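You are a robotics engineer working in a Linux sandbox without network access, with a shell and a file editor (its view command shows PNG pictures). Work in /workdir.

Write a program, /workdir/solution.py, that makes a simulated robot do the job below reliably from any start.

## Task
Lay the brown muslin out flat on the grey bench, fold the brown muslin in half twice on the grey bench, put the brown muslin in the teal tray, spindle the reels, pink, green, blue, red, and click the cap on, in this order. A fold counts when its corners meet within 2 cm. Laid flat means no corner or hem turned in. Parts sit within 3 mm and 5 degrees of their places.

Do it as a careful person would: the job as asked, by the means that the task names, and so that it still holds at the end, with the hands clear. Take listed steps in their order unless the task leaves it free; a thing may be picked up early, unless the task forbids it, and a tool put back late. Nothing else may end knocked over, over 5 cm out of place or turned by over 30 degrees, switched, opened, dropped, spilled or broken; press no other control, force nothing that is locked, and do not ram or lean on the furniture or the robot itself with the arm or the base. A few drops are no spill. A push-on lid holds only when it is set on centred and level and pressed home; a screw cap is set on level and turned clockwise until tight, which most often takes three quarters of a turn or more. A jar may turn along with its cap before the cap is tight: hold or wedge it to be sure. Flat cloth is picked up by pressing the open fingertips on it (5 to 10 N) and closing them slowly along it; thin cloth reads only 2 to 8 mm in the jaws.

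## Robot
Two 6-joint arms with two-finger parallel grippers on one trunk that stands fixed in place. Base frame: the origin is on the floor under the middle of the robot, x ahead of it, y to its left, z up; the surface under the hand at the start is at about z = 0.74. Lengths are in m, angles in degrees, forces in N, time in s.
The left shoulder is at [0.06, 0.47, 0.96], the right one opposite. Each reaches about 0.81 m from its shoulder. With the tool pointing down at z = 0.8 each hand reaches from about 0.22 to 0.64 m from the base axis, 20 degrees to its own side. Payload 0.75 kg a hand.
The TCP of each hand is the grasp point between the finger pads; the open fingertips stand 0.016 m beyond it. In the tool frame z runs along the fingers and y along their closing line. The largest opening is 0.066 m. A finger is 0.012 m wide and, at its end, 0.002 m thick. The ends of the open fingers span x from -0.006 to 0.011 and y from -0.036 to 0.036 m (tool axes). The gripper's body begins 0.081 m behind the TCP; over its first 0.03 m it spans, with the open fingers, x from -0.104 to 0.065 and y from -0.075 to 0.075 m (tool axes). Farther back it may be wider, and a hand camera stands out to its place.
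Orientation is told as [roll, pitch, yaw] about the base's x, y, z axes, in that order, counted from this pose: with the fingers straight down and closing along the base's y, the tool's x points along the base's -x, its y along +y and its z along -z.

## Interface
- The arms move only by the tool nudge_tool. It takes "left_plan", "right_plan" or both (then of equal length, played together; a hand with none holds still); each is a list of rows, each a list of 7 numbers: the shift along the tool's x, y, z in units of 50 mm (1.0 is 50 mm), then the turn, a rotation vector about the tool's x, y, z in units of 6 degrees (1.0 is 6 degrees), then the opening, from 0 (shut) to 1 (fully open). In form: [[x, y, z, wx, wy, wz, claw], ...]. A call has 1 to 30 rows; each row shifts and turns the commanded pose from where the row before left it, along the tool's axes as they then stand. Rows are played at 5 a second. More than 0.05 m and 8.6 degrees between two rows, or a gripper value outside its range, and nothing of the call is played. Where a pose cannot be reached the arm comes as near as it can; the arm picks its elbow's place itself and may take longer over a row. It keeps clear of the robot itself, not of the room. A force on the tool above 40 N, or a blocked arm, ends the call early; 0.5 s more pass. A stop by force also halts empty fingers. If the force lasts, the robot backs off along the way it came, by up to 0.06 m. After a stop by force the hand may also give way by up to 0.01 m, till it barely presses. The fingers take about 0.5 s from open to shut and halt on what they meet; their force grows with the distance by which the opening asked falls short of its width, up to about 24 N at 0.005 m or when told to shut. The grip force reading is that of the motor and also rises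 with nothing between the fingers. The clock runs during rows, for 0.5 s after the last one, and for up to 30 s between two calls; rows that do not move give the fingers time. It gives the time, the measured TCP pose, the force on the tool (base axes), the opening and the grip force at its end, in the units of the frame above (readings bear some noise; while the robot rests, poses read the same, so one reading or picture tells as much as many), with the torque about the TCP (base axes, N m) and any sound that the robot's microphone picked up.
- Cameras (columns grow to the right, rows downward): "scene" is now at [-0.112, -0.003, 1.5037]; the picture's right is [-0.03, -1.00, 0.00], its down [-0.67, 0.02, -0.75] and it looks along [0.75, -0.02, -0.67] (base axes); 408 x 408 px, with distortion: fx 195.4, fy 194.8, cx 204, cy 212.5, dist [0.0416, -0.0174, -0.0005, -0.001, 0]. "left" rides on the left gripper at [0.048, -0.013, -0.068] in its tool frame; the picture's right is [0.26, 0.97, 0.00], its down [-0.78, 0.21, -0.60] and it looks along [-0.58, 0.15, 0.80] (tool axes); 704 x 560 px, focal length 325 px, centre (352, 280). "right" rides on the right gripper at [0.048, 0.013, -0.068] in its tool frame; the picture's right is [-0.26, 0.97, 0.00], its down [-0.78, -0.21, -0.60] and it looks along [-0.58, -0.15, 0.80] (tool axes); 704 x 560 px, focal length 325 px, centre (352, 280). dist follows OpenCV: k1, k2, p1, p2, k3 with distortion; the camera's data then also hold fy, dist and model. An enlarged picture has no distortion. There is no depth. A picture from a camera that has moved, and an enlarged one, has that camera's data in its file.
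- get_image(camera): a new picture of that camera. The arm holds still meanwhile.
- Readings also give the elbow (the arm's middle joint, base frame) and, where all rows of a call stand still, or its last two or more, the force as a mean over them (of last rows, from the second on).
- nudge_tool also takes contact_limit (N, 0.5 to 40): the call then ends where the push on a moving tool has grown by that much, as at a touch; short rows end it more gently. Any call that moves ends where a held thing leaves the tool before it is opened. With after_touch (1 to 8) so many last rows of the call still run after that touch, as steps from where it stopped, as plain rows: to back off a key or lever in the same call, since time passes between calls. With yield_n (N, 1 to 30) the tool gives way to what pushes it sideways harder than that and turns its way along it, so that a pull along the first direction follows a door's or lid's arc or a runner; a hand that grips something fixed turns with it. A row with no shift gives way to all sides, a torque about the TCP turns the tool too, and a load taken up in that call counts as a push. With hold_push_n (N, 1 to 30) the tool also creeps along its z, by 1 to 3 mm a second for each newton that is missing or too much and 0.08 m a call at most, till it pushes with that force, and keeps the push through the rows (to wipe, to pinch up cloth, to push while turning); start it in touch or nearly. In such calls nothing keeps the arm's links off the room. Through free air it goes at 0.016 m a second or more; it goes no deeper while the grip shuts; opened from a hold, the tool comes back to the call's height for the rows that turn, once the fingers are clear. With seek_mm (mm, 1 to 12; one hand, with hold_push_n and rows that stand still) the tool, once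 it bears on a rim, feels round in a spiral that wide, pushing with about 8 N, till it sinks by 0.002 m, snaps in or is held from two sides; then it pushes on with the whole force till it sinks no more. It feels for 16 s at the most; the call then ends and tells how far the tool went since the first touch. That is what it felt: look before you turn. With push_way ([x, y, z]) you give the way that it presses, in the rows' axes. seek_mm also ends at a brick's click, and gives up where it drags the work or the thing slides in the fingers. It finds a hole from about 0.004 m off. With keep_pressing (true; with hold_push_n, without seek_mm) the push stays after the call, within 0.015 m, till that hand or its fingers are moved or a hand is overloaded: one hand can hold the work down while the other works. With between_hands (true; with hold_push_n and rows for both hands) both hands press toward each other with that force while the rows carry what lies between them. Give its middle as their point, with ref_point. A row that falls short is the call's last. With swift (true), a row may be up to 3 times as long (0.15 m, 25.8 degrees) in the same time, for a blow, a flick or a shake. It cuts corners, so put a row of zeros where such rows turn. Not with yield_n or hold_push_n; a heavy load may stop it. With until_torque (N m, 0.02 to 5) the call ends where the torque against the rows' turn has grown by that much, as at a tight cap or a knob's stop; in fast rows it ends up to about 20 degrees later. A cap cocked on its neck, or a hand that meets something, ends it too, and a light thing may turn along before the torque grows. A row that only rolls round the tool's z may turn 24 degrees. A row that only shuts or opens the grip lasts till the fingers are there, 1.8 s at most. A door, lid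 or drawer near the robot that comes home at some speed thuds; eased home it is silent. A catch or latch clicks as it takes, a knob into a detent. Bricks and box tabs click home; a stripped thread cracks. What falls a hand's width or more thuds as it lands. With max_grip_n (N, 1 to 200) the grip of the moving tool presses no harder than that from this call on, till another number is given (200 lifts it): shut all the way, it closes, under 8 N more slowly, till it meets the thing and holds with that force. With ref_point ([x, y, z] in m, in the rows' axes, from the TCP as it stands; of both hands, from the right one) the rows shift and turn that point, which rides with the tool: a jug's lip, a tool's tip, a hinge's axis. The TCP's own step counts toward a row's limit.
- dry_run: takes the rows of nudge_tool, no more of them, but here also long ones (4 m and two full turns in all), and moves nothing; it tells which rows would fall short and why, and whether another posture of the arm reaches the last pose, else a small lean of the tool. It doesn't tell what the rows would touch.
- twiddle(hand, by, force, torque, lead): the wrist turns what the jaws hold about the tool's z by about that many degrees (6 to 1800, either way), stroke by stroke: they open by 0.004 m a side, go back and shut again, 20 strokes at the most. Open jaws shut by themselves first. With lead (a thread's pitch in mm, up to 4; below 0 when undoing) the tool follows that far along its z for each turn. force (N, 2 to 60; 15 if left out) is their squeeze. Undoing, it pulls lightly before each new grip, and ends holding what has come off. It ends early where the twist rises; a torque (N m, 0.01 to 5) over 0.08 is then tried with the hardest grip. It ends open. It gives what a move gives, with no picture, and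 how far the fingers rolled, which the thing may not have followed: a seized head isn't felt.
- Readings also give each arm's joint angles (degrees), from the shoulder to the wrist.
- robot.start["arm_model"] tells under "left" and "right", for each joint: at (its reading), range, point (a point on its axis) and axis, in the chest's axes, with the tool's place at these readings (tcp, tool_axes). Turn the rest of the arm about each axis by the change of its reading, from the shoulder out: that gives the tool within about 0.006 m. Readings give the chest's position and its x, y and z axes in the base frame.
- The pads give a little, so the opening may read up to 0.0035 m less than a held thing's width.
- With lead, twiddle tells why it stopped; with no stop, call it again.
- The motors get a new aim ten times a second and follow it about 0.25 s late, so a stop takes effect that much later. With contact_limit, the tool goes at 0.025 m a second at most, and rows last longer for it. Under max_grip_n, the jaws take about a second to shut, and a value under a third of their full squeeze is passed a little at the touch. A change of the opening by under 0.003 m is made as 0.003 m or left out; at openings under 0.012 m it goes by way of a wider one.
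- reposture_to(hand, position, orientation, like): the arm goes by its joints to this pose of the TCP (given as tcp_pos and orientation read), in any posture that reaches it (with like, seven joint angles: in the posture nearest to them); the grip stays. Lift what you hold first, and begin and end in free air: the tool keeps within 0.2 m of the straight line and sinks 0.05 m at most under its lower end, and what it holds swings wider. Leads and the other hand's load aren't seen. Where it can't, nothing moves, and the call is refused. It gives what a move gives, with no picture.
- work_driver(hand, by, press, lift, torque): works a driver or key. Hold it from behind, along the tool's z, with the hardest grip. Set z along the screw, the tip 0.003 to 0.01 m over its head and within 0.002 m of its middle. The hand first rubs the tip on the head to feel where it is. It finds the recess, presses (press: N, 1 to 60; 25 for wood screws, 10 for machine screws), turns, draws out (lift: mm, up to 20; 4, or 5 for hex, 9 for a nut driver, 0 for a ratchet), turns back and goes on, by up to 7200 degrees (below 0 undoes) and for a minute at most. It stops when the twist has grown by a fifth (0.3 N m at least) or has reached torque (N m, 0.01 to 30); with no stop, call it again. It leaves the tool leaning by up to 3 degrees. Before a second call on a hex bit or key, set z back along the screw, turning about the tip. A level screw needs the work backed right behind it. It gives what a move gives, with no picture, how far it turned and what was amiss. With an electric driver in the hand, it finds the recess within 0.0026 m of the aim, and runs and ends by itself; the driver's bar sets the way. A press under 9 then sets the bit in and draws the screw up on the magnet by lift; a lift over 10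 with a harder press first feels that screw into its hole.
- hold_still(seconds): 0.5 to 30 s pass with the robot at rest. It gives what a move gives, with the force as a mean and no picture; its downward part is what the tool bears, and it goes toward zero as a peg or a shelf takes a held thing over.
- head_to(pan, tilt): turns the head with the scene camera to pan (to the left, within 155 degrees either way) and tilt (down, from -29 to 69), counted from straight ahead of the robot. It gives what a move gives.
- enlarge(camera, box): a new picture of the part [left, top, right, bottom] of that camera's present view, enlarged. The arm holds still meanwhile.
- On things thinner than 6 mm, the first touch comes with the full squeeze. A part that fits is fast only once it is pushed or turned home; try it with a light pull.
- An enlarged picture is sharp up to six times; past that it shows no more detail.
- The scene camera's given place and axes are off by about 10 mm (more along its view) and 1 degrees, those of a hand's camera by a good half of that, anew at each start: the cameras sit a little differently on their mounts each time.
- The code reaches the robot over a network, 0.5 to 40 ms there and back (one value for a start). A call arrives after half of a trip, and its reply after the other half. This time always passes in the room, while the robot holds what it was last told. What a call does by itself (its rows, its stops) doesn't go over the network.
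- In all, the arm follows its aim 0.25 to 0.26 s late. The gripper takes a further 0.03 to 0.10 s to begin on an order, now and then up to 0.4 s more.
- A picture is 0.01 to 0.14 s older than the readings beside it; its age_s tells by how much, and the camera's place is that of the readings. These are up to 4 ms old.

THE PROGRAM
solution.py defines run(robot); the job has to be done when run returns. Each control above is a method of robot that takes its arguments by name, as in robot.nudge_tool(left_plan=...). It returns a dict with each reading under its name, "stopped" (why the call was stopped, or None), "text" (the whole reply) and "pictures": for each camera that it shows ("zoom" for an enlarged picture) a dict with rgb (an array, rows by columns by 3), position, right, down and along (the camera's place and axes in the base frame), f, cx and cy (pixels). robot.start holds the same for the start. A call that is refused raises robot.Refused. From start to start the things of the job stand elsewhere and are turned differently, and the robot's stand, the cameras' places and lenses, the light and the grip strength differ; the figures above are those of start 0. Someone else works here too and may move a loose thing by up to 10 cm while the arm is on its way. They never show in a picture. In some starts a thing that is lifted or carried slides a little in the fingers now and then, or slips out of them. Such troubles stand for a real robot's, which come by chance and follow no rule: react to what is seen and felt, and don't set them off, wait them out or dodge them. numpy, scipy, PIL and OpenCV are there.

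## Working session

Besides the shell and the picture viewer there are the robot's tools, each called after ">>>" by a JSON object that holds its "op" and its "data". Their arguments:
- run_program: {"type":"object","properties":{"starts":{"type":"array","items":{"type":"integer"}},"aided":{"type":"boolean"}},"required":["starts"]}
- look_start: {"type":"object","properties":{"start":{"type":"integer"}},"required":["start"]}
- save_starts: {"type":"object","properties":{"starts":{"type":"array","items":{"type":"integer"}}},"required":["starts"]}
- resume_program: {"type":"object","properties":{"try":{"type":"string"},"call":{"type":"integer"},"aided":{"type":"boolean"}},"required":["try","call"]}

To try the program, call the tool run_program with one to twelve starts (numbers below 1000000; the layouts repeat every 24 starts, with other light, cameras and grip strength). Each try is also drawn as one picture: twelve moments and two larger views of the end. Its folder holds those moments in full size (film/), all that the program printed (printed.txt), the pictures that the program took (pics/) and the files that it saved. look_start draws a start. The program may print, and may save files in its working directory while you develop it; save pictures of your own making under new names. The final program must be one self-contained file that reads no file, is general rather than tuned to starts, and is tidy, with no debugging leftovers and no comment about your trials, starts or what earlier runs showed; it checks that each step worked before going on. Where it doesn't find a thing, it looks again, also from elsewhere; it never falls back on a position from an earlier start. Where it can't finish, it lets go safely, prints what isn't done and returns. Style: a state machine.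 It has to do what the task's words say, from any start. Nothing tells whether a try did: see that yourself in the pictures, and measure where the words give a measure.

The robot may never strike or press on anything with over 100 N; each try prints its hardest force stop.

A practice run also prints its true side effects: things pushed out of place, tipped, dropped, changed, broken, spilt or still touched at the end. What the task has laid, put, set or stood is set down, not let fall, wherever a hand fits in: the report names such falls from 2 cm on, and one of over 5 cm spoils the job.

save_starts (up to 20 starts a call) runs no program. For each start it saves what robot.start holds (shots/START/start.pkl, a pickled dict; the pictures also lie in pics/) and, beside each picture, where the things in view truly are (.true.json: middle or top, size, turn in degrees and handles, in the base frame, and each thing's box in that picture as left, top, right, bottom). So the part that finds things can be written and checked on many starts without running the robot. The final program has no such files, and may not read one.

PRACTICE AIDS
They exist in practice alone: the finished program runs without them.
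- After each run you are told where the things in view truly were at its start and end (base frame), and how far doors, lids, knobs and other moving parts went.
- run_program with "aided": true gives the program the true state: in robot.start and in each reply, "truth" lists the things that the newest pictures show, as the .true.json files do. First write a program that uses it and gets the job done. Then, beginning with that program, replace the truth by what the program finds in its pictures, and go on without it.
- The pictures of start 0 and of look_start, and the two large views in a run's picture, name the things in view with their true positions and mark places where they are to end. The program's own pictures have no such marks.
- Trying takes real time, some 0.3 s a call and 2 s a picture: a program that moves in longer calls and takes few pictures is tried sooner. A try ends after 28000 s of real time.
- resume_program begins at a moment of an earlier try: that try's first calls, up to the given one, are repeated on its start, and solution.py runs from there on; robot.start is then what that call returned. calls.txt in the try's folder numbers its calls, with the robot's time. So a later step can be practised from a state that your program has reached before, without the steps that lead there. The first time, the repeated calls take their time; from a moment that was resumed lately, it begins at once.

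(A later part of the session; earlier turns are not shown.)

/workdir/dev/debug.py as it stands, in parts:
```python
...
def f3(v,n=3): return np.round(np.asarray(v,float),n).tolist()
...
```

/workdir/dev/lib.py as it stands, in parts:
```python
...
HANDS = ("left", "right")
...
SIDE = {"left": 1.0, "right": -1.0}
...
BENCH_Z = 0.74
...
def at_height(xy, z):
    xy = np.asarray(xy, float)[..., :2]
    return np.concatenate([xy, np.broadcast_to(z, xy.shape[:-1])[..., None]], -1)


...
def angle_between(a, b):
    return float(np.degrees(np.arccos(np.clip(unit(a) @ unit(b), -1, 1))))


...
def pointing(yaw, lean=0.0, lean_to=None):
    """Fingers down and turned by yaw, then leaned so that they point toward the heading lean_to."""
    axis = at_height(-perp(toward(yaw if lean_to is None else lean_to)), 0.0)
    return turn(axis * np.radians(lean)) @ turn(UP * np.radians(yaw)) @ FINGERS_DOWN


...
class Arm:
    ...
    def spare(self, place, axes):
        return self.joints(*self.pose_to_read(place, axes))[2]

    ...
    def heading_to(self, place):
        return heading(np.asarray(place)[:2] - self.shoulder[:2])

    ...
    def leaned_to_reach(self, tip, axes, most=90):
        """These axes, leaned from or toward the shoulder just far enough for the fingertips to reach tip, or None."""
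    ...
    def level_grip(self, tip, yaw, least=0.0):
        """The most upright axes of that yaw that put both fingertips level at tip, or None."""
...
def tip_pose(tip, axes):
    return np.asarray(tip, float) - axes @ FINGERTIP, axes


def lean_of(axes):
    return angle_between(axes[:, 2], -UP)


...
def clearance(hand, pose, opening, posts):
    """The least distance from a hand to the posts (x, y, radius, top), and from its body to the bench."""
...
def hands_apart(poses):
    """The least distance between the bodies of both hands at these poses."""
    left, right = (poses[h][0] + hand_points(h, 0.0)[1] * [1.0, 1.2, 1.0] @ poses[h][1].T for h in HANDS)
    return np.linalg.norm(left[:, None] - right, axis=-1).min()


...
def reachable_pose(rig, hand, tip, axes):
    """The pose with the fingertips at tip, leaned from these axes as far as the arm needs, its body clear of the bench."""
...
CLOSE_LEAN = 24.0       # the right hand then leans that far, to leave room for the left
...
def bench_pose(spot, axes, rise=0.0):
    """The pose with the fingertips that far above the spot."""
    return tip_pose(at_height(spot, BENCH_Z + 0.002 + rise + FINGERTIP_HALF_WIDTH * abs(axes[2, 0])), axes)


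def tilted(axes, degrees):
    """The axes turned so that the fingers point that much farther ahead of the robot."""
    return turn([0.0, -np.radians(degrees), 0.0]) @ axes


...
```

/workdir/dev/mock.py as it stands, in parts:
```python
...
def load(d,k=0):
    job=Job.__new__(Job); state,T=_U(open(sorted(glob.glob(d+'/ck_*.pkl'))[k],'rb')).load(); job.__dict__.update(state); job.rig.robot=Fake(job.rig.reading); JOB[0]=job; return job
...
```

View /workdir/view/a.png

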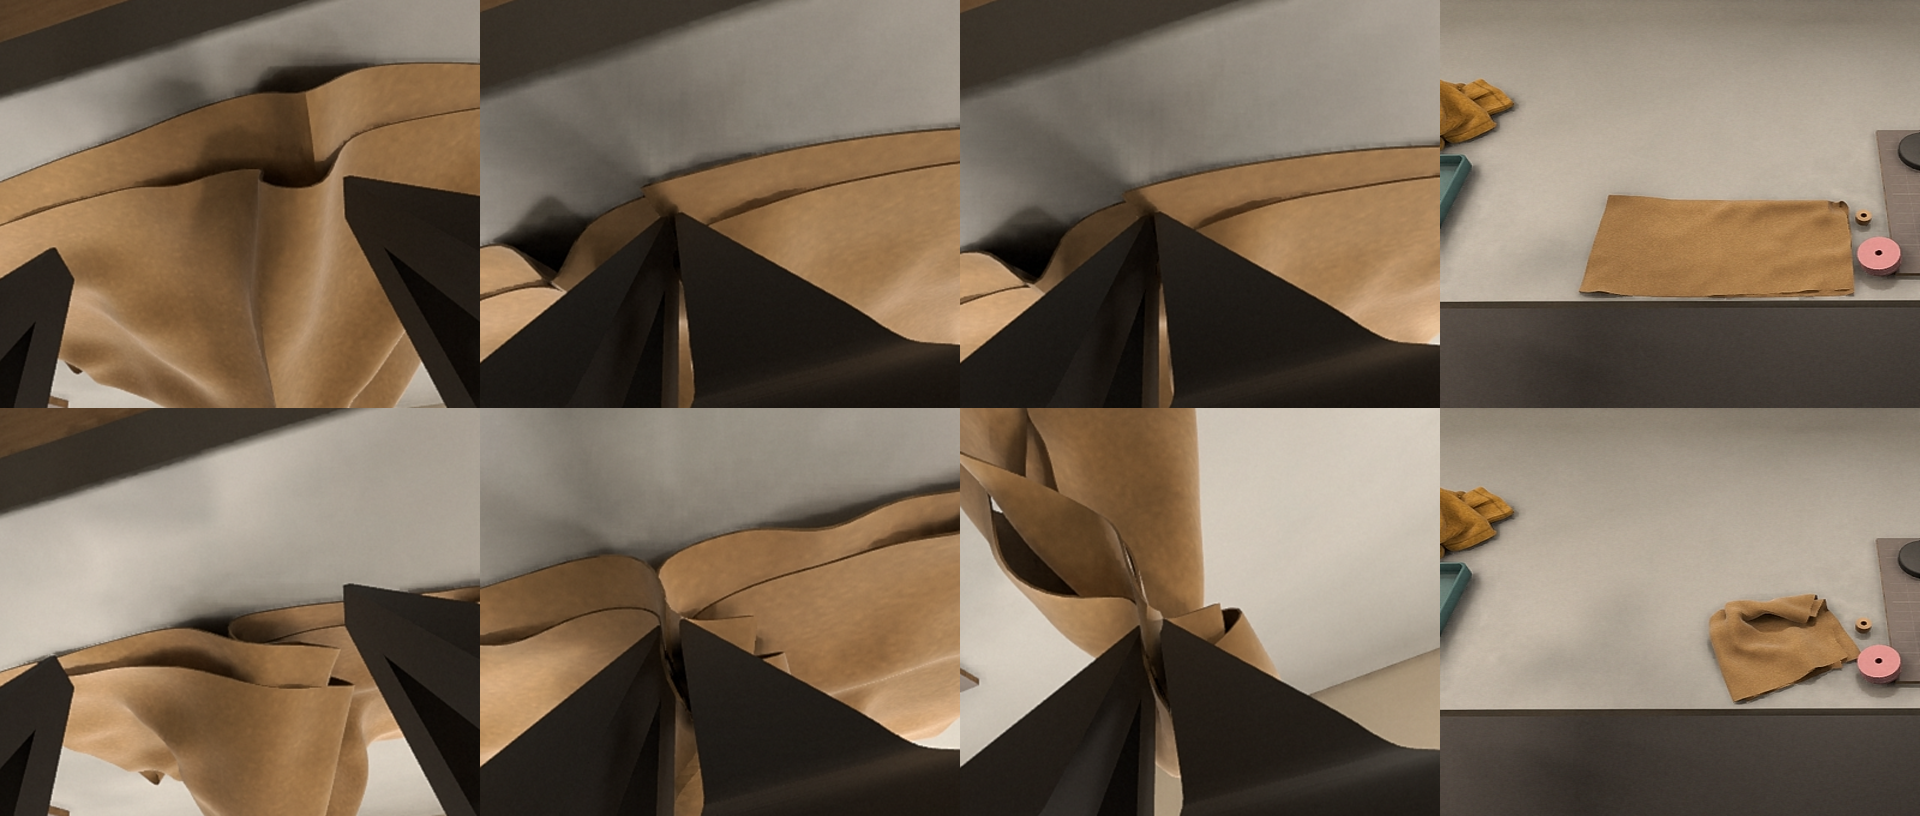

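```bash
cd /workdir && export OMP_NUM_THREADS=1 && sed -n 1,130p src/a_geometry.py | grep -vE '^\s*$' | head -130; sed -n 274,315p src/a_geometry.py; cat dev/mock.py /tmp/m1.py
```

```text
"""Lay the muslin flat, fold it twice, put it in the tray, spindle the four reels and click the cap on."""
import contextlib
import copy
import itertools
from collections import namedtuple
import cv2
import numpy as np
from scipy.optimize import least_squares
from scipy.spatial.transform import Rotation
cv2.setNumThreads(1)
# ---------------------------------------------------------------- the robot and the things of the job
HANDS = ("left", "right")
OTHER = {"left": "right", "right": "left"}
SIDE = {"left": 1.0, "right": -1.0}
UP = np.array([0.0, 0.0, 1.0])
FINGERS_DOWN = np.diag([-1.0, 1.0, -1.0])
FULL_OPENING = 0.066
ELBOW_ROOM = 0.045                              # how far sideways an elbow may swing behind its shoulder
FINGERTIP = np.array([0.0034, 0.0, 0.015])      # middle of the fingers' end, tool frame
FINGERTIP_HALF_WIDTH = 0.005
# Outline edges of the finger on the tool's +y side with the jaws shut: back, tip and inner edge.
FINGER_EDGES = np.array([[[0.00812, 0.00124, 0.0164], [0.01425, 0.01506, -0.0146]],
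                         [[0.00800, -0.00005, 0.0153], [-0.00160, -0.00032, 0.0147]],
                         [[-0.00104, -0.00026, 0.0164], [-0.01607, 0.00395, -0.0246]]])
BENCH_Z = 0.74
BOARD_SIZE = np.array([0.30, 0.19])
BOARD_Z = BENCH_Z + 0.009
TRAY_SIZE, TRAY_HEIGHT, TRAY_FLOOR = 0.25, 0.03, 0.005
TRAY_WITHIN_REACH = 0.34                        # x of the tray's middle, when both hands are to reach into it
REEL_RADIUS = {"pink": 0.028, "green": 0.026, "blue": 0.024, "red": 0.022}   # in spindling order
REEL_HEIGHT, REEL_BORE = 0.022, 0.0047
CAP_RADIUS, CAP_HEIGHT, CAP_BORE = 0.011, 0.017, 0.004
SPINDLE_HEIGHT, ROD_RADIUS = 0.112, 0.004
SPINDLE_FOOT_HEIGHT, SPINDLE_FOOT_RADIUS = 0.014, 0.042
CLOTH_SIDE = 0.352
class Trouble(Exception):
    """A step did not work; the state machine decides how to go on."""
# ---------------------------------------------------------------- geometry
def norm(v):
    return float(np.linalg.norm(v))
def unit(v):
    v = np.asarray(v, float)
    return v / np.maximum(np.linalg.norm(v, axis=-1, keepdims=True), 1e-12)
def perp(v):
    """A plane vector turned a quarter turn anticlockwise."""
    v = np.asarray(v, float)
    return np.stack([-v[..., 1], v[..., 0]], -1)
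def heading(v):
    return float(np.degrees(np.arctan2(v[1], v[0])))
def toward(degrees):
    return np.array([np.cos(np.radians(degrees)), np.sin(np.radians(degrees))])
def wrap(degrees, period=360.0):
    return (degrees + period / 2) % period - period / 2
def at_height(xy, z):
    xy = np.asarray(xy, float)[..., :2]
    return np.concatenate([xy, np.broadcast_to(z, xy.shape[:-1])[..., None]], -1)
def turn(rotvec):
    return Rotation.from_rotvec(rotvec).as_matrix()
def rotvec_of(matrix):
    return Rotation.from_matrix(matrix).as_rotvec()
def angle_between(a, b):
    return float(np.degrees(np.arccos(np.clip(unit(a) @ unit(b), -1, 1))))
def turn_onto(a, b):
    """The shortest rotation that takes direction a to direction b."""
    return turn(unit(np.cross(a, b)) * np.radians(angle_between(a, b)))
def pointing(yaw, lean=0.0, lean_to=None):
    """Fingers down and turned by yaw, then leaned so that they point toward the heading lean_to."""
    axis = at_height(-perp(toward(yaw if lean_to is None else lean_to)), 0.0)
    return turn(axis * np.radians(lean)) @ turn(UP * np.radians(yaw)) @ FINGERS_DOWN
def rectangle(centre, size, yaw):
    """The four corners, anticlockwise."""
    u = toward(yaw)
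    half = np.array([[1, 1], [-1, 1], [-1, -1], [1, -1]]) * np.asarray(size) / 2
    return np.asarray(centre)[:2] + half @ np.array([u, perp(u)])
class View:
    """A pinhole picture with the camera's place in the base frame."""
    def __init__(self, picture):
        self.rgb = picture["rgb"]
        self.place = np.array(picture["position"], float)
        u, _, vt = np.linalg.svd(np.array([picture["right"], picture["down"], picture["along"]], float).T)
        self.axes = u @ vt
        self.focal = np.array([picture["f"], picture.get("fy", picture["f"])], float)
        self.centre = np.array([picture["cx"], picture["cy"]], float) - 0.5
        self.size = np.array(self.rgb.shape[1::-1])
        self.grey = None        # the colour of the bench to this camera
    def moved(self, place, axes):
        view = copy.copy(self)
        view.place, view.axes = place, axes
        return view
    def depth(self, points):
        return (np.asarray(points) - self.place) @ self.axes[:, 2]
def tip_pose(tip, axes):
    return np.asarray(tip, float) - axes @ FINGERTIP, axes


def lean_of(axes):
    return angle_between(axes[:, 2], -UP)


def yaw_of(axes):
    return heading(-perp(axes[:2, 1]))


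def hand_points(hand, opening):
    """Points on the fingers, and on the body and camera of a hand, in its tool frame."""
    back = np.arange(0.0, 0.09, 0.008)
    fingers = [np.c_[x + slope * back, side * (opening / 2 + 0.002 + thick * back), 0.015 - back]
               for x, slope in ((-0.002, -0.37), (0.003, 0.0), (0.008, 0.2)) for side in (1, -1) for thick in (0.0, 0.45)]
    body = np.stack(np.meshgrid(np.linspace(-0.104, 0.065, 12), np.linspace(-0.075, 0.075, 11), [-0.081, -0.11, -0.14]), -1)
    lens = np.array([[0.26 * SIDE[hand], 0.97, 0.0], [-0.78, 0.21 * SIDE[hand], -0.6], [-0.58, 0.15 * SIDE[hand], 0.8]])
    cube = np.stack(np.meshgrid([-0.022, 0, 0.022], [-0.022, 0, 0.022], [0.0, -0.03]), -1).reshape(-1, 3) @ lens
    return np.concatenate(fingers), np.r_[body.reshape(-1, 3), cube + [0.048, -0.013 * SIDE[hand], -0.068]]


def clearance(hand, pose, opening, posts):
    """The least distance from a hand to the posts (x, y, radius, top), and from its body to the bench."""
    fingers, body = (pose[0] + points @ pose[1].T for points in hand_points(hand, opening))
    points, least = np.r_[fingers, body], body[:, 2].min() - BENCH_Z
    for x, y, radius, top in posts:
        aside, above = np.hypot(points[:, 0] - x, points[:, 1] - y) - radius, points[:, 2] - top
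        least = min(least, np.min(np.hypot(np.maximum(aside, 0), np.maximum(above, 0)) + np.minimum(np.maximum(aside, above), 0)))
    return least


def hands_apart(poses):
    """The least distance between the bodies of both hands at these poses."""
    left, right = (poses[h][0] + hand_points(h, 0.0)[1] * [1.0, 1.2, 1.0] @ poses[h][1].T for h in HANDS)
    return np.linalg.norm(left[:, None] - right, axis=-1).min()


def read_pose(reading, hand):
    axes = Rotation.from_euler("xyz", reading[hand + "_orientation"], degrees=True).as_matrix() @ FINGERS_DOWN
    return np.array(reading[hand + "_tcp_pos"], float), axes
# kinematic stand-in for smoke tests: python dev/mock.py after a debug build
import os,sys,glob
os.makedirs('/tmp/mock_start0',exist_ok=True); os.chdir('/tmp/mock_start0')
exec(open('/workdir/solution.py').read())
_LOG[0]=sys.stdout
def save(*a): pass
def checkpoint(*a): pass
def snap(*a): pass
def peek(*a): pass
class Fake:
    class Refused(Exception): pass
    def __init__(s,reading): s.r=dict(reading); s.width={'left':0.002,'right':0.002}
    def nudge_tool(s,left_plan=None,right_plan=None,**k):
        for h,plan in (('left',left_plan),('right',right_plan)):
            if plan is None: continue
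            p,a=read_pose(s.r,h)
            for row in plan:
                row=np.array(row); assert norm(row[:3])<=1.0001 and norm(row[3:6])*6<=8.6 and 0<=row[6]<=1,row
                p=p+a@row[:3]*0.05; a=a@turn(np.radians(row[3:6]*6)); s.r['time_s']=round(s.r['time_s']+0.2,1)
            s.r[h+'_tcp_pos']=p; s.r[h+'_orientation']=Rotation.from_matrix(a@FINGERS_DOWN.T).as_euler('xyz',degrees=True); s.r[h+'_opening']=max(row[6]*0.066,s.width[h])
        s.r['stopped']=None; s.r['text']=''; return dict(s.r)
def load(d,k=0):
    job=Job.__new__(Job); state,T=_U(open(sorted(glob.glob(d+'/ck_*.pkl'))[k],'rb')).load(); job.__dict__.update(state); job.rig.robot=Fake(job.rig.reading); JOB[0]=job; return job
def view(f):
    D,T=pickle.load(open(f,'rb')); v=View.__new__(View); v.__dict__=D; return v
exec(open('/workdir/dev/mock.py').read())
R='/workdir/runs/114_start'
for s,n in ((0,None),(2,None),(7,'s158'),(7,'s123')):
    job=load(R+str(s)); m=job.muslin; f=sorted(glob.glob(R+f'{s}/s*.pkl'))[0] if n is None else R+f'{s}/{n}.pkl'
    job.rig.scene_view=lambda *a,**k: view(f); job.rig.look=lambda h: view(f)
    print('=====',s,n); t=time.time()
    try:
        if s==2: m.take_off(m.see(),np.array([0.45,0.3,0.0]))
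        else: m.open_further(m.see())
    except Trouble as e: print('TROUBLE',e); m.put_down()
    print(round(time.time()-t,1))
job=load(R+'36'); sp=job.spindle; ns=iter([])
def feed(*a):
    it=iter(a); job.rig.look=lambda h: view(R+f'36/r{next(it):03d}.pkl')
ck=[(int(l.split()[0]),l.split()[1]) for l in open(R+'36/ck.txt')]; rs=sorted(int(f[-7:-4]) for f in glob.glob(R+'36/r*.pkl')); print(ck,rs)
feed(*rs[:2]); sp.see_tip()
job.rig.robot.width['right']=0.055; feed(*rs[2:12]); sp.pick_up('pink')
try: sp.thread()
except Trouble as e: print('TROUBLE',e); sp.put_away()
sp.threaded=list(REEL_RADIUS); feed(204,206,282,284); sp.see_tip(); print(sp.cap_gap()); job.rig.robot.width['right']=0; sp.press_cap(0.005)
feed(204,206); print(sp.cap_gap())
```

```bash
cd /workdir && export OMP_NUM_THREADS=1 && cat > /tmp/m2.py <<'E'
exec(open('/workdir/dev/mock.py').read())
for d in ('115_start12','115_start14'):
  job=load('/workdir/runs/'+d); m=job.muslin; rig=job.rig; A=rig.arms; print(d,m.front,m.right)
  for ye in (0.03,0.05,0.07):
    y=m.right+ye; cl=np.array([m.front+0.206-0.012,y+0.012]); cr=np.array([m.front+0.03+0.012,y+0.012])
    for yl,yr in ((-45,45),(-30,30),(-55,55),(-60,30)):
      out=[]
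      for lr in (0,12,24,33):
        al=A['left'].level_grip(at_height(cl,BENCH_Z),yl); ar=A['right'].level_grip(at_height(cr,BENCH_Z),yr,lr)
        if al is None or ar is None: out.append(None); continue
        out.append((round(lean_of(al)),round(lean_of(ar)),round(1000*hands_apart({'left':bench_pose(cl,al,0.015),'right':bench_pose(cr,ar)})),round(1000*hands_apart({'left':bench_pose(cl,al,0.015),'right':bench_pose(cr-0.04*ar[:2,2],ar,0.05)}))))
      print(ye,yl,yr,out)
  # close pair
  for x,up,tilt in ((0.12,0.37,0),(-0.04,0.37,0),(-0.04,0.2,0),(0.15,0.165,0),(0.29,0.15,0),(0.125,0.11,10),(0.033,0.012,28),(0.033,0.012,0)):
    P={h:reachable_pose(rig,h,at_height((m.front+x,m.right+0.11+SIDE[h]*0.076),BENCH_Z+up),tilted(pointing(90,CLOSE_LEAN*(h=='right')),tilt)) for h in HANDS}
    print(x,up,tilt,[round(lean_of(P[h][1])) for h in HANDS],[round(A[h].spare(*P[h])) for h in HANDS],round(1000*hands_apart(P)))
  for x,y in ((0.353+0.032-0.06,0.0),(0.353+0.032-0.04,0.0),(0.353+0.032-0.025,0.0)):
    for h,yy in (('right',m.place[1]+0.02),('left',m.place[1]+0.31)):
      tip=np.array([m.front+x,yy,0.742]); a=A[h].leaned_to_reach(tip,pointing(A[h].heading_to(tip))); print(h,f3(tip),None if a is None else (round(lean_of(a)),round(1000*clearance(h,tip_pose(tip,a),0.008,()))))
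E
python /tmp/m2.py
```

```text
115_start12 0.22768827794008079 -0.051185547250256785
0.03 -45 45 [(6, 0, 3, 5), (6, 12, 3, 6), (6, 24, 6, 3), (6, 33, 5, 20)]
0.03 -30 30 [(6, 0, 3, 5), (6, 12, 2, 1), (6, 24, 4, 8), (6, 33, 3, 23)]
0.03 -55 55 [(6, 0, 4, 6), (6, 12, 1, 3), (6, 24, 3, 7), None]
0.03 -60 30 [(6, 0, 7, 2), (6, 12, 2, 3), (6, 24, 2, 11), (6, 33, 5, 32)]
0.05 -45 45 [(0, 0, 4, 5), (0, 12, 3, 6), (0, 24, 4, 4), (0, 33, 3, 20)]
0.05 -30 30 [(0, 0, 5, 5), (0, 12, 3, 3), (0, 24, 8, 9), (0, 33, 5, 23)]
0.05 -55 55 [(0, 0, 3, 5), (0, 12, 2, 4), (0, 24, 4, 5), None]
0.05 -60 30 [(0, 0, 3, 5), (0, 12, 2, 3), (0, 24, 7, 14), (0, 33, 4, 34)]
0.07 -45 45 [(0, 0, 4, 5), (0, 12, 3, 6), (0, 24, 4, 4), (0, 33, 3, 20)]
0.07 -30 30 [(0, 0, 5, 5), (0, 12, 3, 3), (0, 24, 8, 9), (0, 33, 5, 23)]
0.07 -55 55 [(0, 0, 3, 5), (0, 12, 2, 4), (0, 24, 4, 5), (0, 33, 4, 14)]
0.07 -60 30 [(0, 0, 3, 5), (0, 12, 2, 3), (0, 24, 7, 14), (0, 33, 4, 34)]
0.12 0.37 0 [0, 24] [9, 6] 32
-0.04 0.37 0 [0, 24] [6, 9] 32
-0.04 0.2 0 [0, 24] [6, 9] 32
0.15 0.165 0 [0, 24] [9, 9] 32
0.29 0.15 0 [0, 26] [7, 3] 37
0.125 0.11 10 [10, 26] [9, 9] 32
0.033 0.012 28 [28, 36] [9, 7] 32
0.033 0.012 0 [0, 24] [9, 9] 32
right [0.553, -0.011, 0.742] (27, 34)
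left [0.553, 0.279, 0.742] (0, 72)
right [0.573, -0.011, 0.742] (30, 29)
left [0.573, 0.279, 0.742] (0, 72)
right [0.588, -0.011, 0.742] (36, 19)
left [0.588, 0.279, 0.742] (0, 72)
115_start14 0.2814760212452531 -0.09976652661706395
0.03 -45 45 [(27, 0, 1, 4), (27, 12, 3, 2), (27, 24, 2, 8), None]
0.03 -30 30 [(30, 0, 3, 5), (30, 12, 2, 3), (30, 24, 4, 7), (30, 33, 2, 25)]
0.03 -55 55 [(27, 0, 2, 2), (27, 12, 3, 6), (27, 24, 5, 1), None]
0.03 -60 30 [(27, 0, 1, 6), (27, 12, 3, 2), (27, 24, 1, 6), (27, 33, 5, 26)]
0.05 -45 45 [(21, 0, 2, 2), (21, 12, 3, 2), (21, 24, 3, 8), (21, 33, 4, 15)]
0.05 -30 30 [(24, 0, 3, 4), (24, 12, 2, 3), (24, 24, 3, 10), (24, 33, 1, 29)]
0.05 -55 55 [(21, 0, 2, 4), (21, 12, 3, 3), (21, 24, 5, 5), None]
0.05 -60 30 [(21, 0, 2, 5), (21, 12, 2, 2), (21, 24, 4, 6), (21, 33, 5, 26)]
0.07 -45 45 [(15, 0, 2, 5), (15, 12, 3, 4), (15, 24, 5, 7), (15, 33, 2, 19)]
0.07 -30 30 [(18, 0, 1, 2), (18, 12, 2, 2), (18, 24, 4, 12), (18, 33, 4, 31)]
0.07 -55 55 [(18, 0, 2, 1), (18, 12, 3, 5), (18, 24, 2, 7), None]
0.07 -60 30 [(18, 0, 2, 3), (18, 12, 4, 7), (18, 24, 2, 4), (18, 33, 5, 27)]
0.12 0.37 0 [9, 24] [1, 8] 36
-0.04 0.37 0 [0, 24] [9, 9] 32
-0.04 0.2 0 [0, 24] [9, 9] 32
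0.15 0.165 0 [0, 24] [9, 9] 32
0.29 0.15 0 [15, 28] [1, 2] 44
0.125 0.11 10 [10, 26] [9, 9] 32Traceback (most recent call last):
  File "/tmp/m2.py", line 15, in <module>
    P={h:reachable_pose(rig,h,at_height((m.front+x,m.right+0.11+SIDE[h]*0.076),BENCH_Z+up),tilted(pointing(90,CLOSE_LEAN*(h=='right')),tilt)) for h in HANDS}
         ~~~~~~~~~~~~~~^^^^^^^^^^^^^^^^^^^^^^^^^^^^^^^^^^^^^^^^^^^^^^^^^^^^^^^^^^^^^^^^^^^^^^^^^^^^^^^^^^^^^^^^^^^^^^^^^^^^^^^^^^^^^^^^^^^^^^
  File "<string>", line 1072, in reachable_pose
Trouble: the right hand cannot reach [ 0.31 -0.07  0.75]
```

```bash
cd /workdir && export OMP_NUM_THREADS=1 && cat > /tmp/m2.py <<'E'
exec(open('/workdir/dev/mock.py').read())
for d in ('115_start12','115_start14'):
  job=load('/workdir/runs/'+d); m=job.muslin; rig=job.rig; A=rig.arms; print(d,m.front,m.right)
  for ye in (0.06,):
    y=m.right+ye; cl=np.array([m.front+0.206-0.012,y+0.012]); cr=np.array([m.front+0.03+0.012,y+0.012])
    for yl in (-45,-33):
     for yr,lt in ((0,0),(0,30),(20,20),(45,45),(45,20)):
      out=[]
      for lr in (24,33,42):
        al=A['left'].level_grip(at_height(cl,BENCH_Z),yl); ar=pointing(yr,lr,lt); R=bench_pose(cr,ar,0.02)
        out.append((round(lean_of(al)),lr,round(A['right'].spare(*R)),round(1000*clearance('right',R,0,m.posts)),[round(1000*hands_apart({'left':L,'right':R})) for L in (bench_pose(cl,al),bench_pose(cl-0.04*al[:2,2],al,0.05),bench_pose(cl-0.04*al[:2,2],al,0.11))]))
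      print(ye,yl,yr,lt,out)
  for ym in (0.11,0.14,0.17):
   for x,up,tilt in ((0.12,0.37,0),(0.29,0.15,0),(0.033,0.012,28),(0.033,0.012,15)):
    try: P={h:reachable_pose(rig,h,at_height((m.front+x,m.right+ym+SIDE[h]*0.076),BENCH_Z+up),tilted(pointing(90,CLOSE_LEAN*(h=='right')),tilt)) for h in HANDS}
    except Trouble as e: print(ym,x,up,tilt,e); continue
    print(ym,x,up,tilt,[round(lean_of(P[h][1])) for h in HANDS],[round(A[h].spare(*P[h])) for h in HANDS],round(1000*hands_apart(P)))
  for x,y in ((0.353+0.032-0.06,0.0),(0.353+0.032-0.04,0.0),(0.353+0.032-0.025,0.0)):
    for h,yy in (('right',m.place[1]+0.01),('left',m.place[1]+0.32)):
      tip=np.array([m.front+x,yy,0.742]); a=A[h].leaned_to_reach(tip,pointing(A[h].heading_to(tip))); print(h,f3(tip),None if a is None else (round(lean_of(a)),round(1000*clearance(h,tip_pose(tip,a),0.008,()))))
E
python /tmp/m2.py; sed -n 243,254p src/a_geometry.py; grep -n -A26 'def spare' src/a_geometry.py
```

```text
115_start12 0.22768827794008079 -0.051185547250256785
0.06 -45 0 0 [(0, 24, 9, 60, [6, 2, 10]), (0, 33, 9, 47, [10, 15, 30]), (0, 42, 9, 32, [31, 30, 49])]
0.06 -45 0 30 [(0, 24, 9, 63, [8, 2, 2]), (0, 33, 9, 50, [6, 10, 25]), (0, 42, 9, 35, [19, 21, 38])]
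0.06 -45 20 20 [(0, 24, 9, 60, [3, 3, 2]), (0, 33, 9, 47, [7, 13, 24]), (0, 42, 9, 32, [23, 21, 43])]
0.06 -45 45 45 [(0, 24, 9, 56, [6, 3, 2]), (0, 33, 9, 42, [7, 6, 13]), (0, 42, 9, 30, [12, 9, 28])]
0.06 -45 45 20 [(0, 24, 9, 60, [8, 5, 7]), (0, 33, 9, 46, [5, 6, 11]), (0, 42, 9, 32, [23, 10, 18])]
0.06 -33 0 0 [(0, 24, 9, 60, [7, 9, 17]), (0, 33, 9, 47, [16, 20, 36]), (0, 42, 9, 32, [38, 37, 54])]
0.06 -33 0 30 [(0, 24, 9, 63, [9, 6, 10]), (0, 33, 9, 50, [9, 9, 31]), (0, 42, 9, 35, [20, 23, 45])]
0.06 -33 20 20 [(0, 24, 9, 60, [4, 3, 3]), (0, 33, 9, 47, [8, 12, 23]), (0, 42, 9, 32, [22, 20, 42])]
0.06 -33 45 45 [(0, 24, 9, 56, [2, 2, 5]), (0, 33, 9, 42, [6, 6, 8]), (0, 42, 9, 30, [7, 11, 22])]
0.06 -33 45 20 [(0, 24, 9, 60, [6, 2, 8]), (0, 33, 9, 46, [8, 2, 11]), (0, 42, 9, 32, [23, 16, 26])]
0.11 0.12 0.37 0 [0, 24] [9, 6] 32
0.11 0.29 0.15 0 [0, 26] [7, 3] 37
0.11 0.033 0.012 28 [28, 36] [9, 7] 32
0.11 0.033 0.012 15 [19, 28] [2, 1] 35
0.14 0.12 0.37 0 [0, 27] [9, 2] 38
0.14 0.29 0.15 0 [0, 31] [9, 4] 47
0.14 0.033 0.012 28 [28, 36] [9, 9] 32
0.14 0.033 0.012 15 [19, 28] [5, 5] 35
0.17 0.12 0.37 0 [0, 32] [9, 3] 51
0.17 0.29 0.15 0 [0, 36] [9, 4] 57
0.17 0.033 0.012 28 [28, 36] [9, 9] 32
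0.17 0.033 0.012 15 [19, 28] [8, 9] 35
right [0.553, -0.021, 0.742] (24, 38)
left [0.553, 0.289, 0.742] (0, 72)
right [0.573, -0.021, 0.742] (30, 29)
left [0.573, 0.289, 0.742] (0, 72)
right [0.588, -0.021, 0.742] (33, 24)
left [0.588, 0.289, 0.742] (0, 72)
115_start14 0.2814760212452531 -0.09976652661706395
0.06 -45 0 0 [(18, 24, 9, 60, [3, 5, 5]), (18, 33, 9, 47, [15, 5, 7]), (18, 42, 9, 32, [27, 9, 19])]
0.06 -45 0 30 [(18, 24, 9, 63, [6, 5, 4]), (18, 33, 9, 50, [8, 4, 4]), (18, 42, 9, 35, [25, 6, 8])]
0.06 -45 20 20 [(18, 24, 9, 60, [3, 5, 6]), (18, 33, 9, 47, [14, 3, 4]), (18, 42, 9, 32, [29, 12, 18])]
0.06 -45 45 45 [(18, 24, 9, 55, [2, 1, 5]), (18, 33, 3, 40, [4, 6, 6]), (18, 42, -19, 24, [8, 5, 19])]
0.06 -45 45 20 [(18, 24, 9, 60, [5, 4, 4]), (18, 33, 9, 46, [13, 5, 5]), (18, 42, 9, 32, [28, 11, 12])]
0.06 -33 0 0 [(21, 24, 9, 60, [6, 2, 2]), (21, 33, 9, 47, [16, 4, 5]), (21, 42, 9, 32, [27, 10, 12])]
0.06 -33 0 30 [(21, 24, 9, 63, [2, 3, 4]), (21, 33, 9, 50, [9, 4, 2]), (21, 42, 9, 35, [21, 5, 9])]
0.06 -33 20 20 [(21, 24, 9, 60, [4, 1, 6]), (21, 33, 9, 47, [13, 4, 4]), (21, 42, 9, 32, [24, 9, 14])]
0.06 -33 45 45 [(21, 24, 9, 55, [5, 2, 5]), (21, 33, 3, 40, [4, 3, 5]), (21, 42, -19, 24, [9, 5, 5])]
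0.06 -33 45 20 [(21, 24, 9, 60, [5, 3, 3]), (21, 33, 9, 46, [12, 3, 3]), (21, 42, 9, 32, [24, 7, 5])]
0.11 0.12 0.37 0 [9, 24] [1, 8] 36
0.11 0.29 0.15 0 [15, 28] [1, 2] 44
0.11 0.033 0.012 28 the right hand cannot reach [ 0.31 -0.07  0.75]
0.11 0.033 0.012 15 the right hand cannot reach [ 0.31 -0.07  0.75]
0.14 0.12 0.37 0 [3, 24] [0, 1] 36
0.14 0.29 0.15 0 [12, 33] [3, 4] 52
0.14 0.033 0.012 28 [28, 36] [7, 4] 32
0.14 0.033 0.012 15 [24, 28] [3, 1] 36
0.17 0.12 0.37 0 [0, 29] [4, 2] 43
0.17 0.29 0.15 0 [6, 36] [0, 1] 57
0.17 0.033 0.012 28 [28, 36] [9, 6] 32
0.17 0.033 0.012 15 [24, 28] [7, 5] 36
right [0.606, -0.03, 0.742] (36, 19)
left [0.606, 0.28, 0.742] (0, 72)
right [0.626, -0.03, 0.742] (42, 9)
left [0.626, 0.28, 0.742] (3, 68)
right [0.641, -0.03, 0.742] (51, -7)
left [0.641, 0.28, 0.742] (9, 60)
        """The turns of the joints that lead from one pose to another nearby."""
        points, ways, _ = self.joints(*pose)
        return np.linalg.lstsq(np.c_[np.cross(ways, pose[0] - points), ways].T,
                               np.r_[other[0] - pose[0], rotvec_of(other[1] @ pose[1].T)], rcond=1e-3)[0]

    def heading_to(self, place):
        return heading(np.asarray(place)[:2] - self.shoulder[:2])

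    def reaches(self, tip, axes):
        place = tip - axes @ FINGERTIP
        return self.joints(place, axes)[2] > -8 and self.spare(place, axes) > 0

225:    def spare(self, place, axes):
226-        return self.joints(*self.pose_to_read(place, axes))[2]
227-
228-    def pressing_pose(self, place, axes, force):
229-        """Where to send the soft arm so that it stays at this pose and bears on what it touches with that force."""
230-        points, ways, _ = self.joints(place, axes)
231-        return self.turned((place, axes), np.cross(ways, place + axes @ FINGERTIP - points) @ force / self.JOINT_STIFFNESS)
232-
233-    def dead_band(self, place):
234-        """How far friction lets each joint trail its command; at the shoulder it grows with the load."""
235-        return np.radians([0.12, 0.25 + 1.1 * norm((place - self.shoulder)[:2]), 0.41, 0.23, 0.25, 0.13])
236-
237-    def turned(self, pose, turns):
238-        """The pose after small turns of the joints."""
239-        points, ways, _ = self.joints(*pose)
240-        return pose[0] + turns @ np.cross(ways, pose[0] - points), turn(turns @ ways) @ pose[1]
241-
242-    def turns_between(self, pose, other):
243-        """The turns of the joints that lead from one pose to another nearby."""
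244-        points, ways, _ = self.joints(*pose)
245-        return np.linalg.lstsq(np.c_[np.cross(ways, pose[0] - points), ways].T,
246-                               np.r_[other[0] - pose[0], rotvec_of(other[1] @ pose[1].T)], rcond=1e-3)[0]
247-
248-    def heading_to(self, place):
249-        return heading(np.asarray(place)[:2] - self.shoulder[:2])
250-
251-    def reaches(self, tip, axes):
```

```bash
cd /workdir && export OMP_NUM_THREADS=1 && cat > /tmp/m2.py <<'E'
exec(open('/workdir/dev/mock.py').read())
job=load('/workdir/runs/115_start14'); m=job.muslin; rig=job.rig; A=rig.arms
def sp(h,x,y,up,tilt):
    a=tilted(pointing(90,CLOSE_LEAN*(h=='right')),tilt); t=np.array([x,y,BENCH_Z+up]); l=A[h].leaned_to_reach(t,a)
    return '  --' if l is None else '%4d'%round(angle_between(l[:,2],a[:,2]))
for tilt in (0,15,28):
  print('tilt',tilt)
  for ym in (-0.01,0.015,0.04,0.07):
    print(ym,*[sp('right',x,ym-0.076,0.012,tilt)+sp('left',x,ym+0.076,0.012,tilt)+' |' for x in (0.26,0.29,0.32,0.35,0.38)])
print('far')
for up in (0.15,0.2):
  for ym in (-0.01,0.015,0.04,0.07):
    print(up,ym,*[sp('right',x,ym-0.076,up,0)+sp('left',x,ym+0.076,up,0)+' |' for x in (0.5,0.53,0.56,0.59,0.62)])
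print('tray')
for ym in (0.2,0.23,0.26,0.29,0.32):
    print(ym,*[sp('right',0.215+x,ym-0.076,up,0)+sp('left',0.215+x,ym+0.076,up,0)+' |' for x,up in ((-0.035,0.23),(-0.035,0.13),(0.1,0.08),(0.19,0.016))])
E
python /tmp/m2.py
```

```text
tilt 0
-0.01    0   0 |    0   0 |    0   0 |    0   0 |    0   0 |
0.015    0   0 |    0   0 |    0   0 |    0   0 |    0   0 |
0.04    0   0 |    0   0 |    0   0 |    0   0 |    0   0 |
0.07    0   0 |    0   0 |    0   0 |    0   0 |    0   0 |
tilt 15
-0.01   --  12 |   --  12 |   --   0 |   --   0 |    0   0 |
0.015   --   9 |   --  12 |   --   0 |    0   0 |    0   0 |
0.04   --   9 |   --  12 |    0   0 |    0   0 |    0   0 |
0.07    0   6 |    0   9 |    0   0 |    0   0 |    0   0 |
tilt 28
-0.01   --   0 |   --   0 |   --   0 |   --   3 |   --   6 |
0.015   --   0 |   --   0 |   --   0 |   --   3 |   --   6 |
0.04    0   0 |    0   0 |    0   0 |    0   0 |   --   3 |
0.07    0   0 |    0   0 |    0   0 |    0   0 |    0   3 |
far
0.15 -0.01    0   6 |    0  12 |    0  18 |    8  24 |   14  30 |
0.15 0.015    0   0 |    0   6 |    3  12 |   11  18 |   17  27 |
0.15 0.04    0   0 |    0   3 |    9   9 |   14  15 |   23  21 |
0.15 0.07    0   0 |    6   0 |   11   6 |   20  12 |   26  18 |
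0.2 -0.01    0   9 |    0  15 |    3  21 |   11  27 |   17  33 |
0.2 0.015    0   3 |    0  12 |    9  18 |   14  24 |   20  30 |
0.2 0.04    0   0 |    6   6 |   11  12 |   17  18 |   26  27 |
0.2 0.07    3   0 |    9   3 |   14   9 |   23  15 |   28  21 |
tray
0.2    0   6 |    0   0 |    0   0 |    9   0 |
0.23    0   9 |    0   0 |    3   0 |   18   0 |
0.26    6  15 |    0   3 |    9   0 |   --   0 |
0.29   15  18 |    6   6 |   18   0 |   --   0 |
0.32   21  18 |   15   6 |   30   0 |   --   0 |
```

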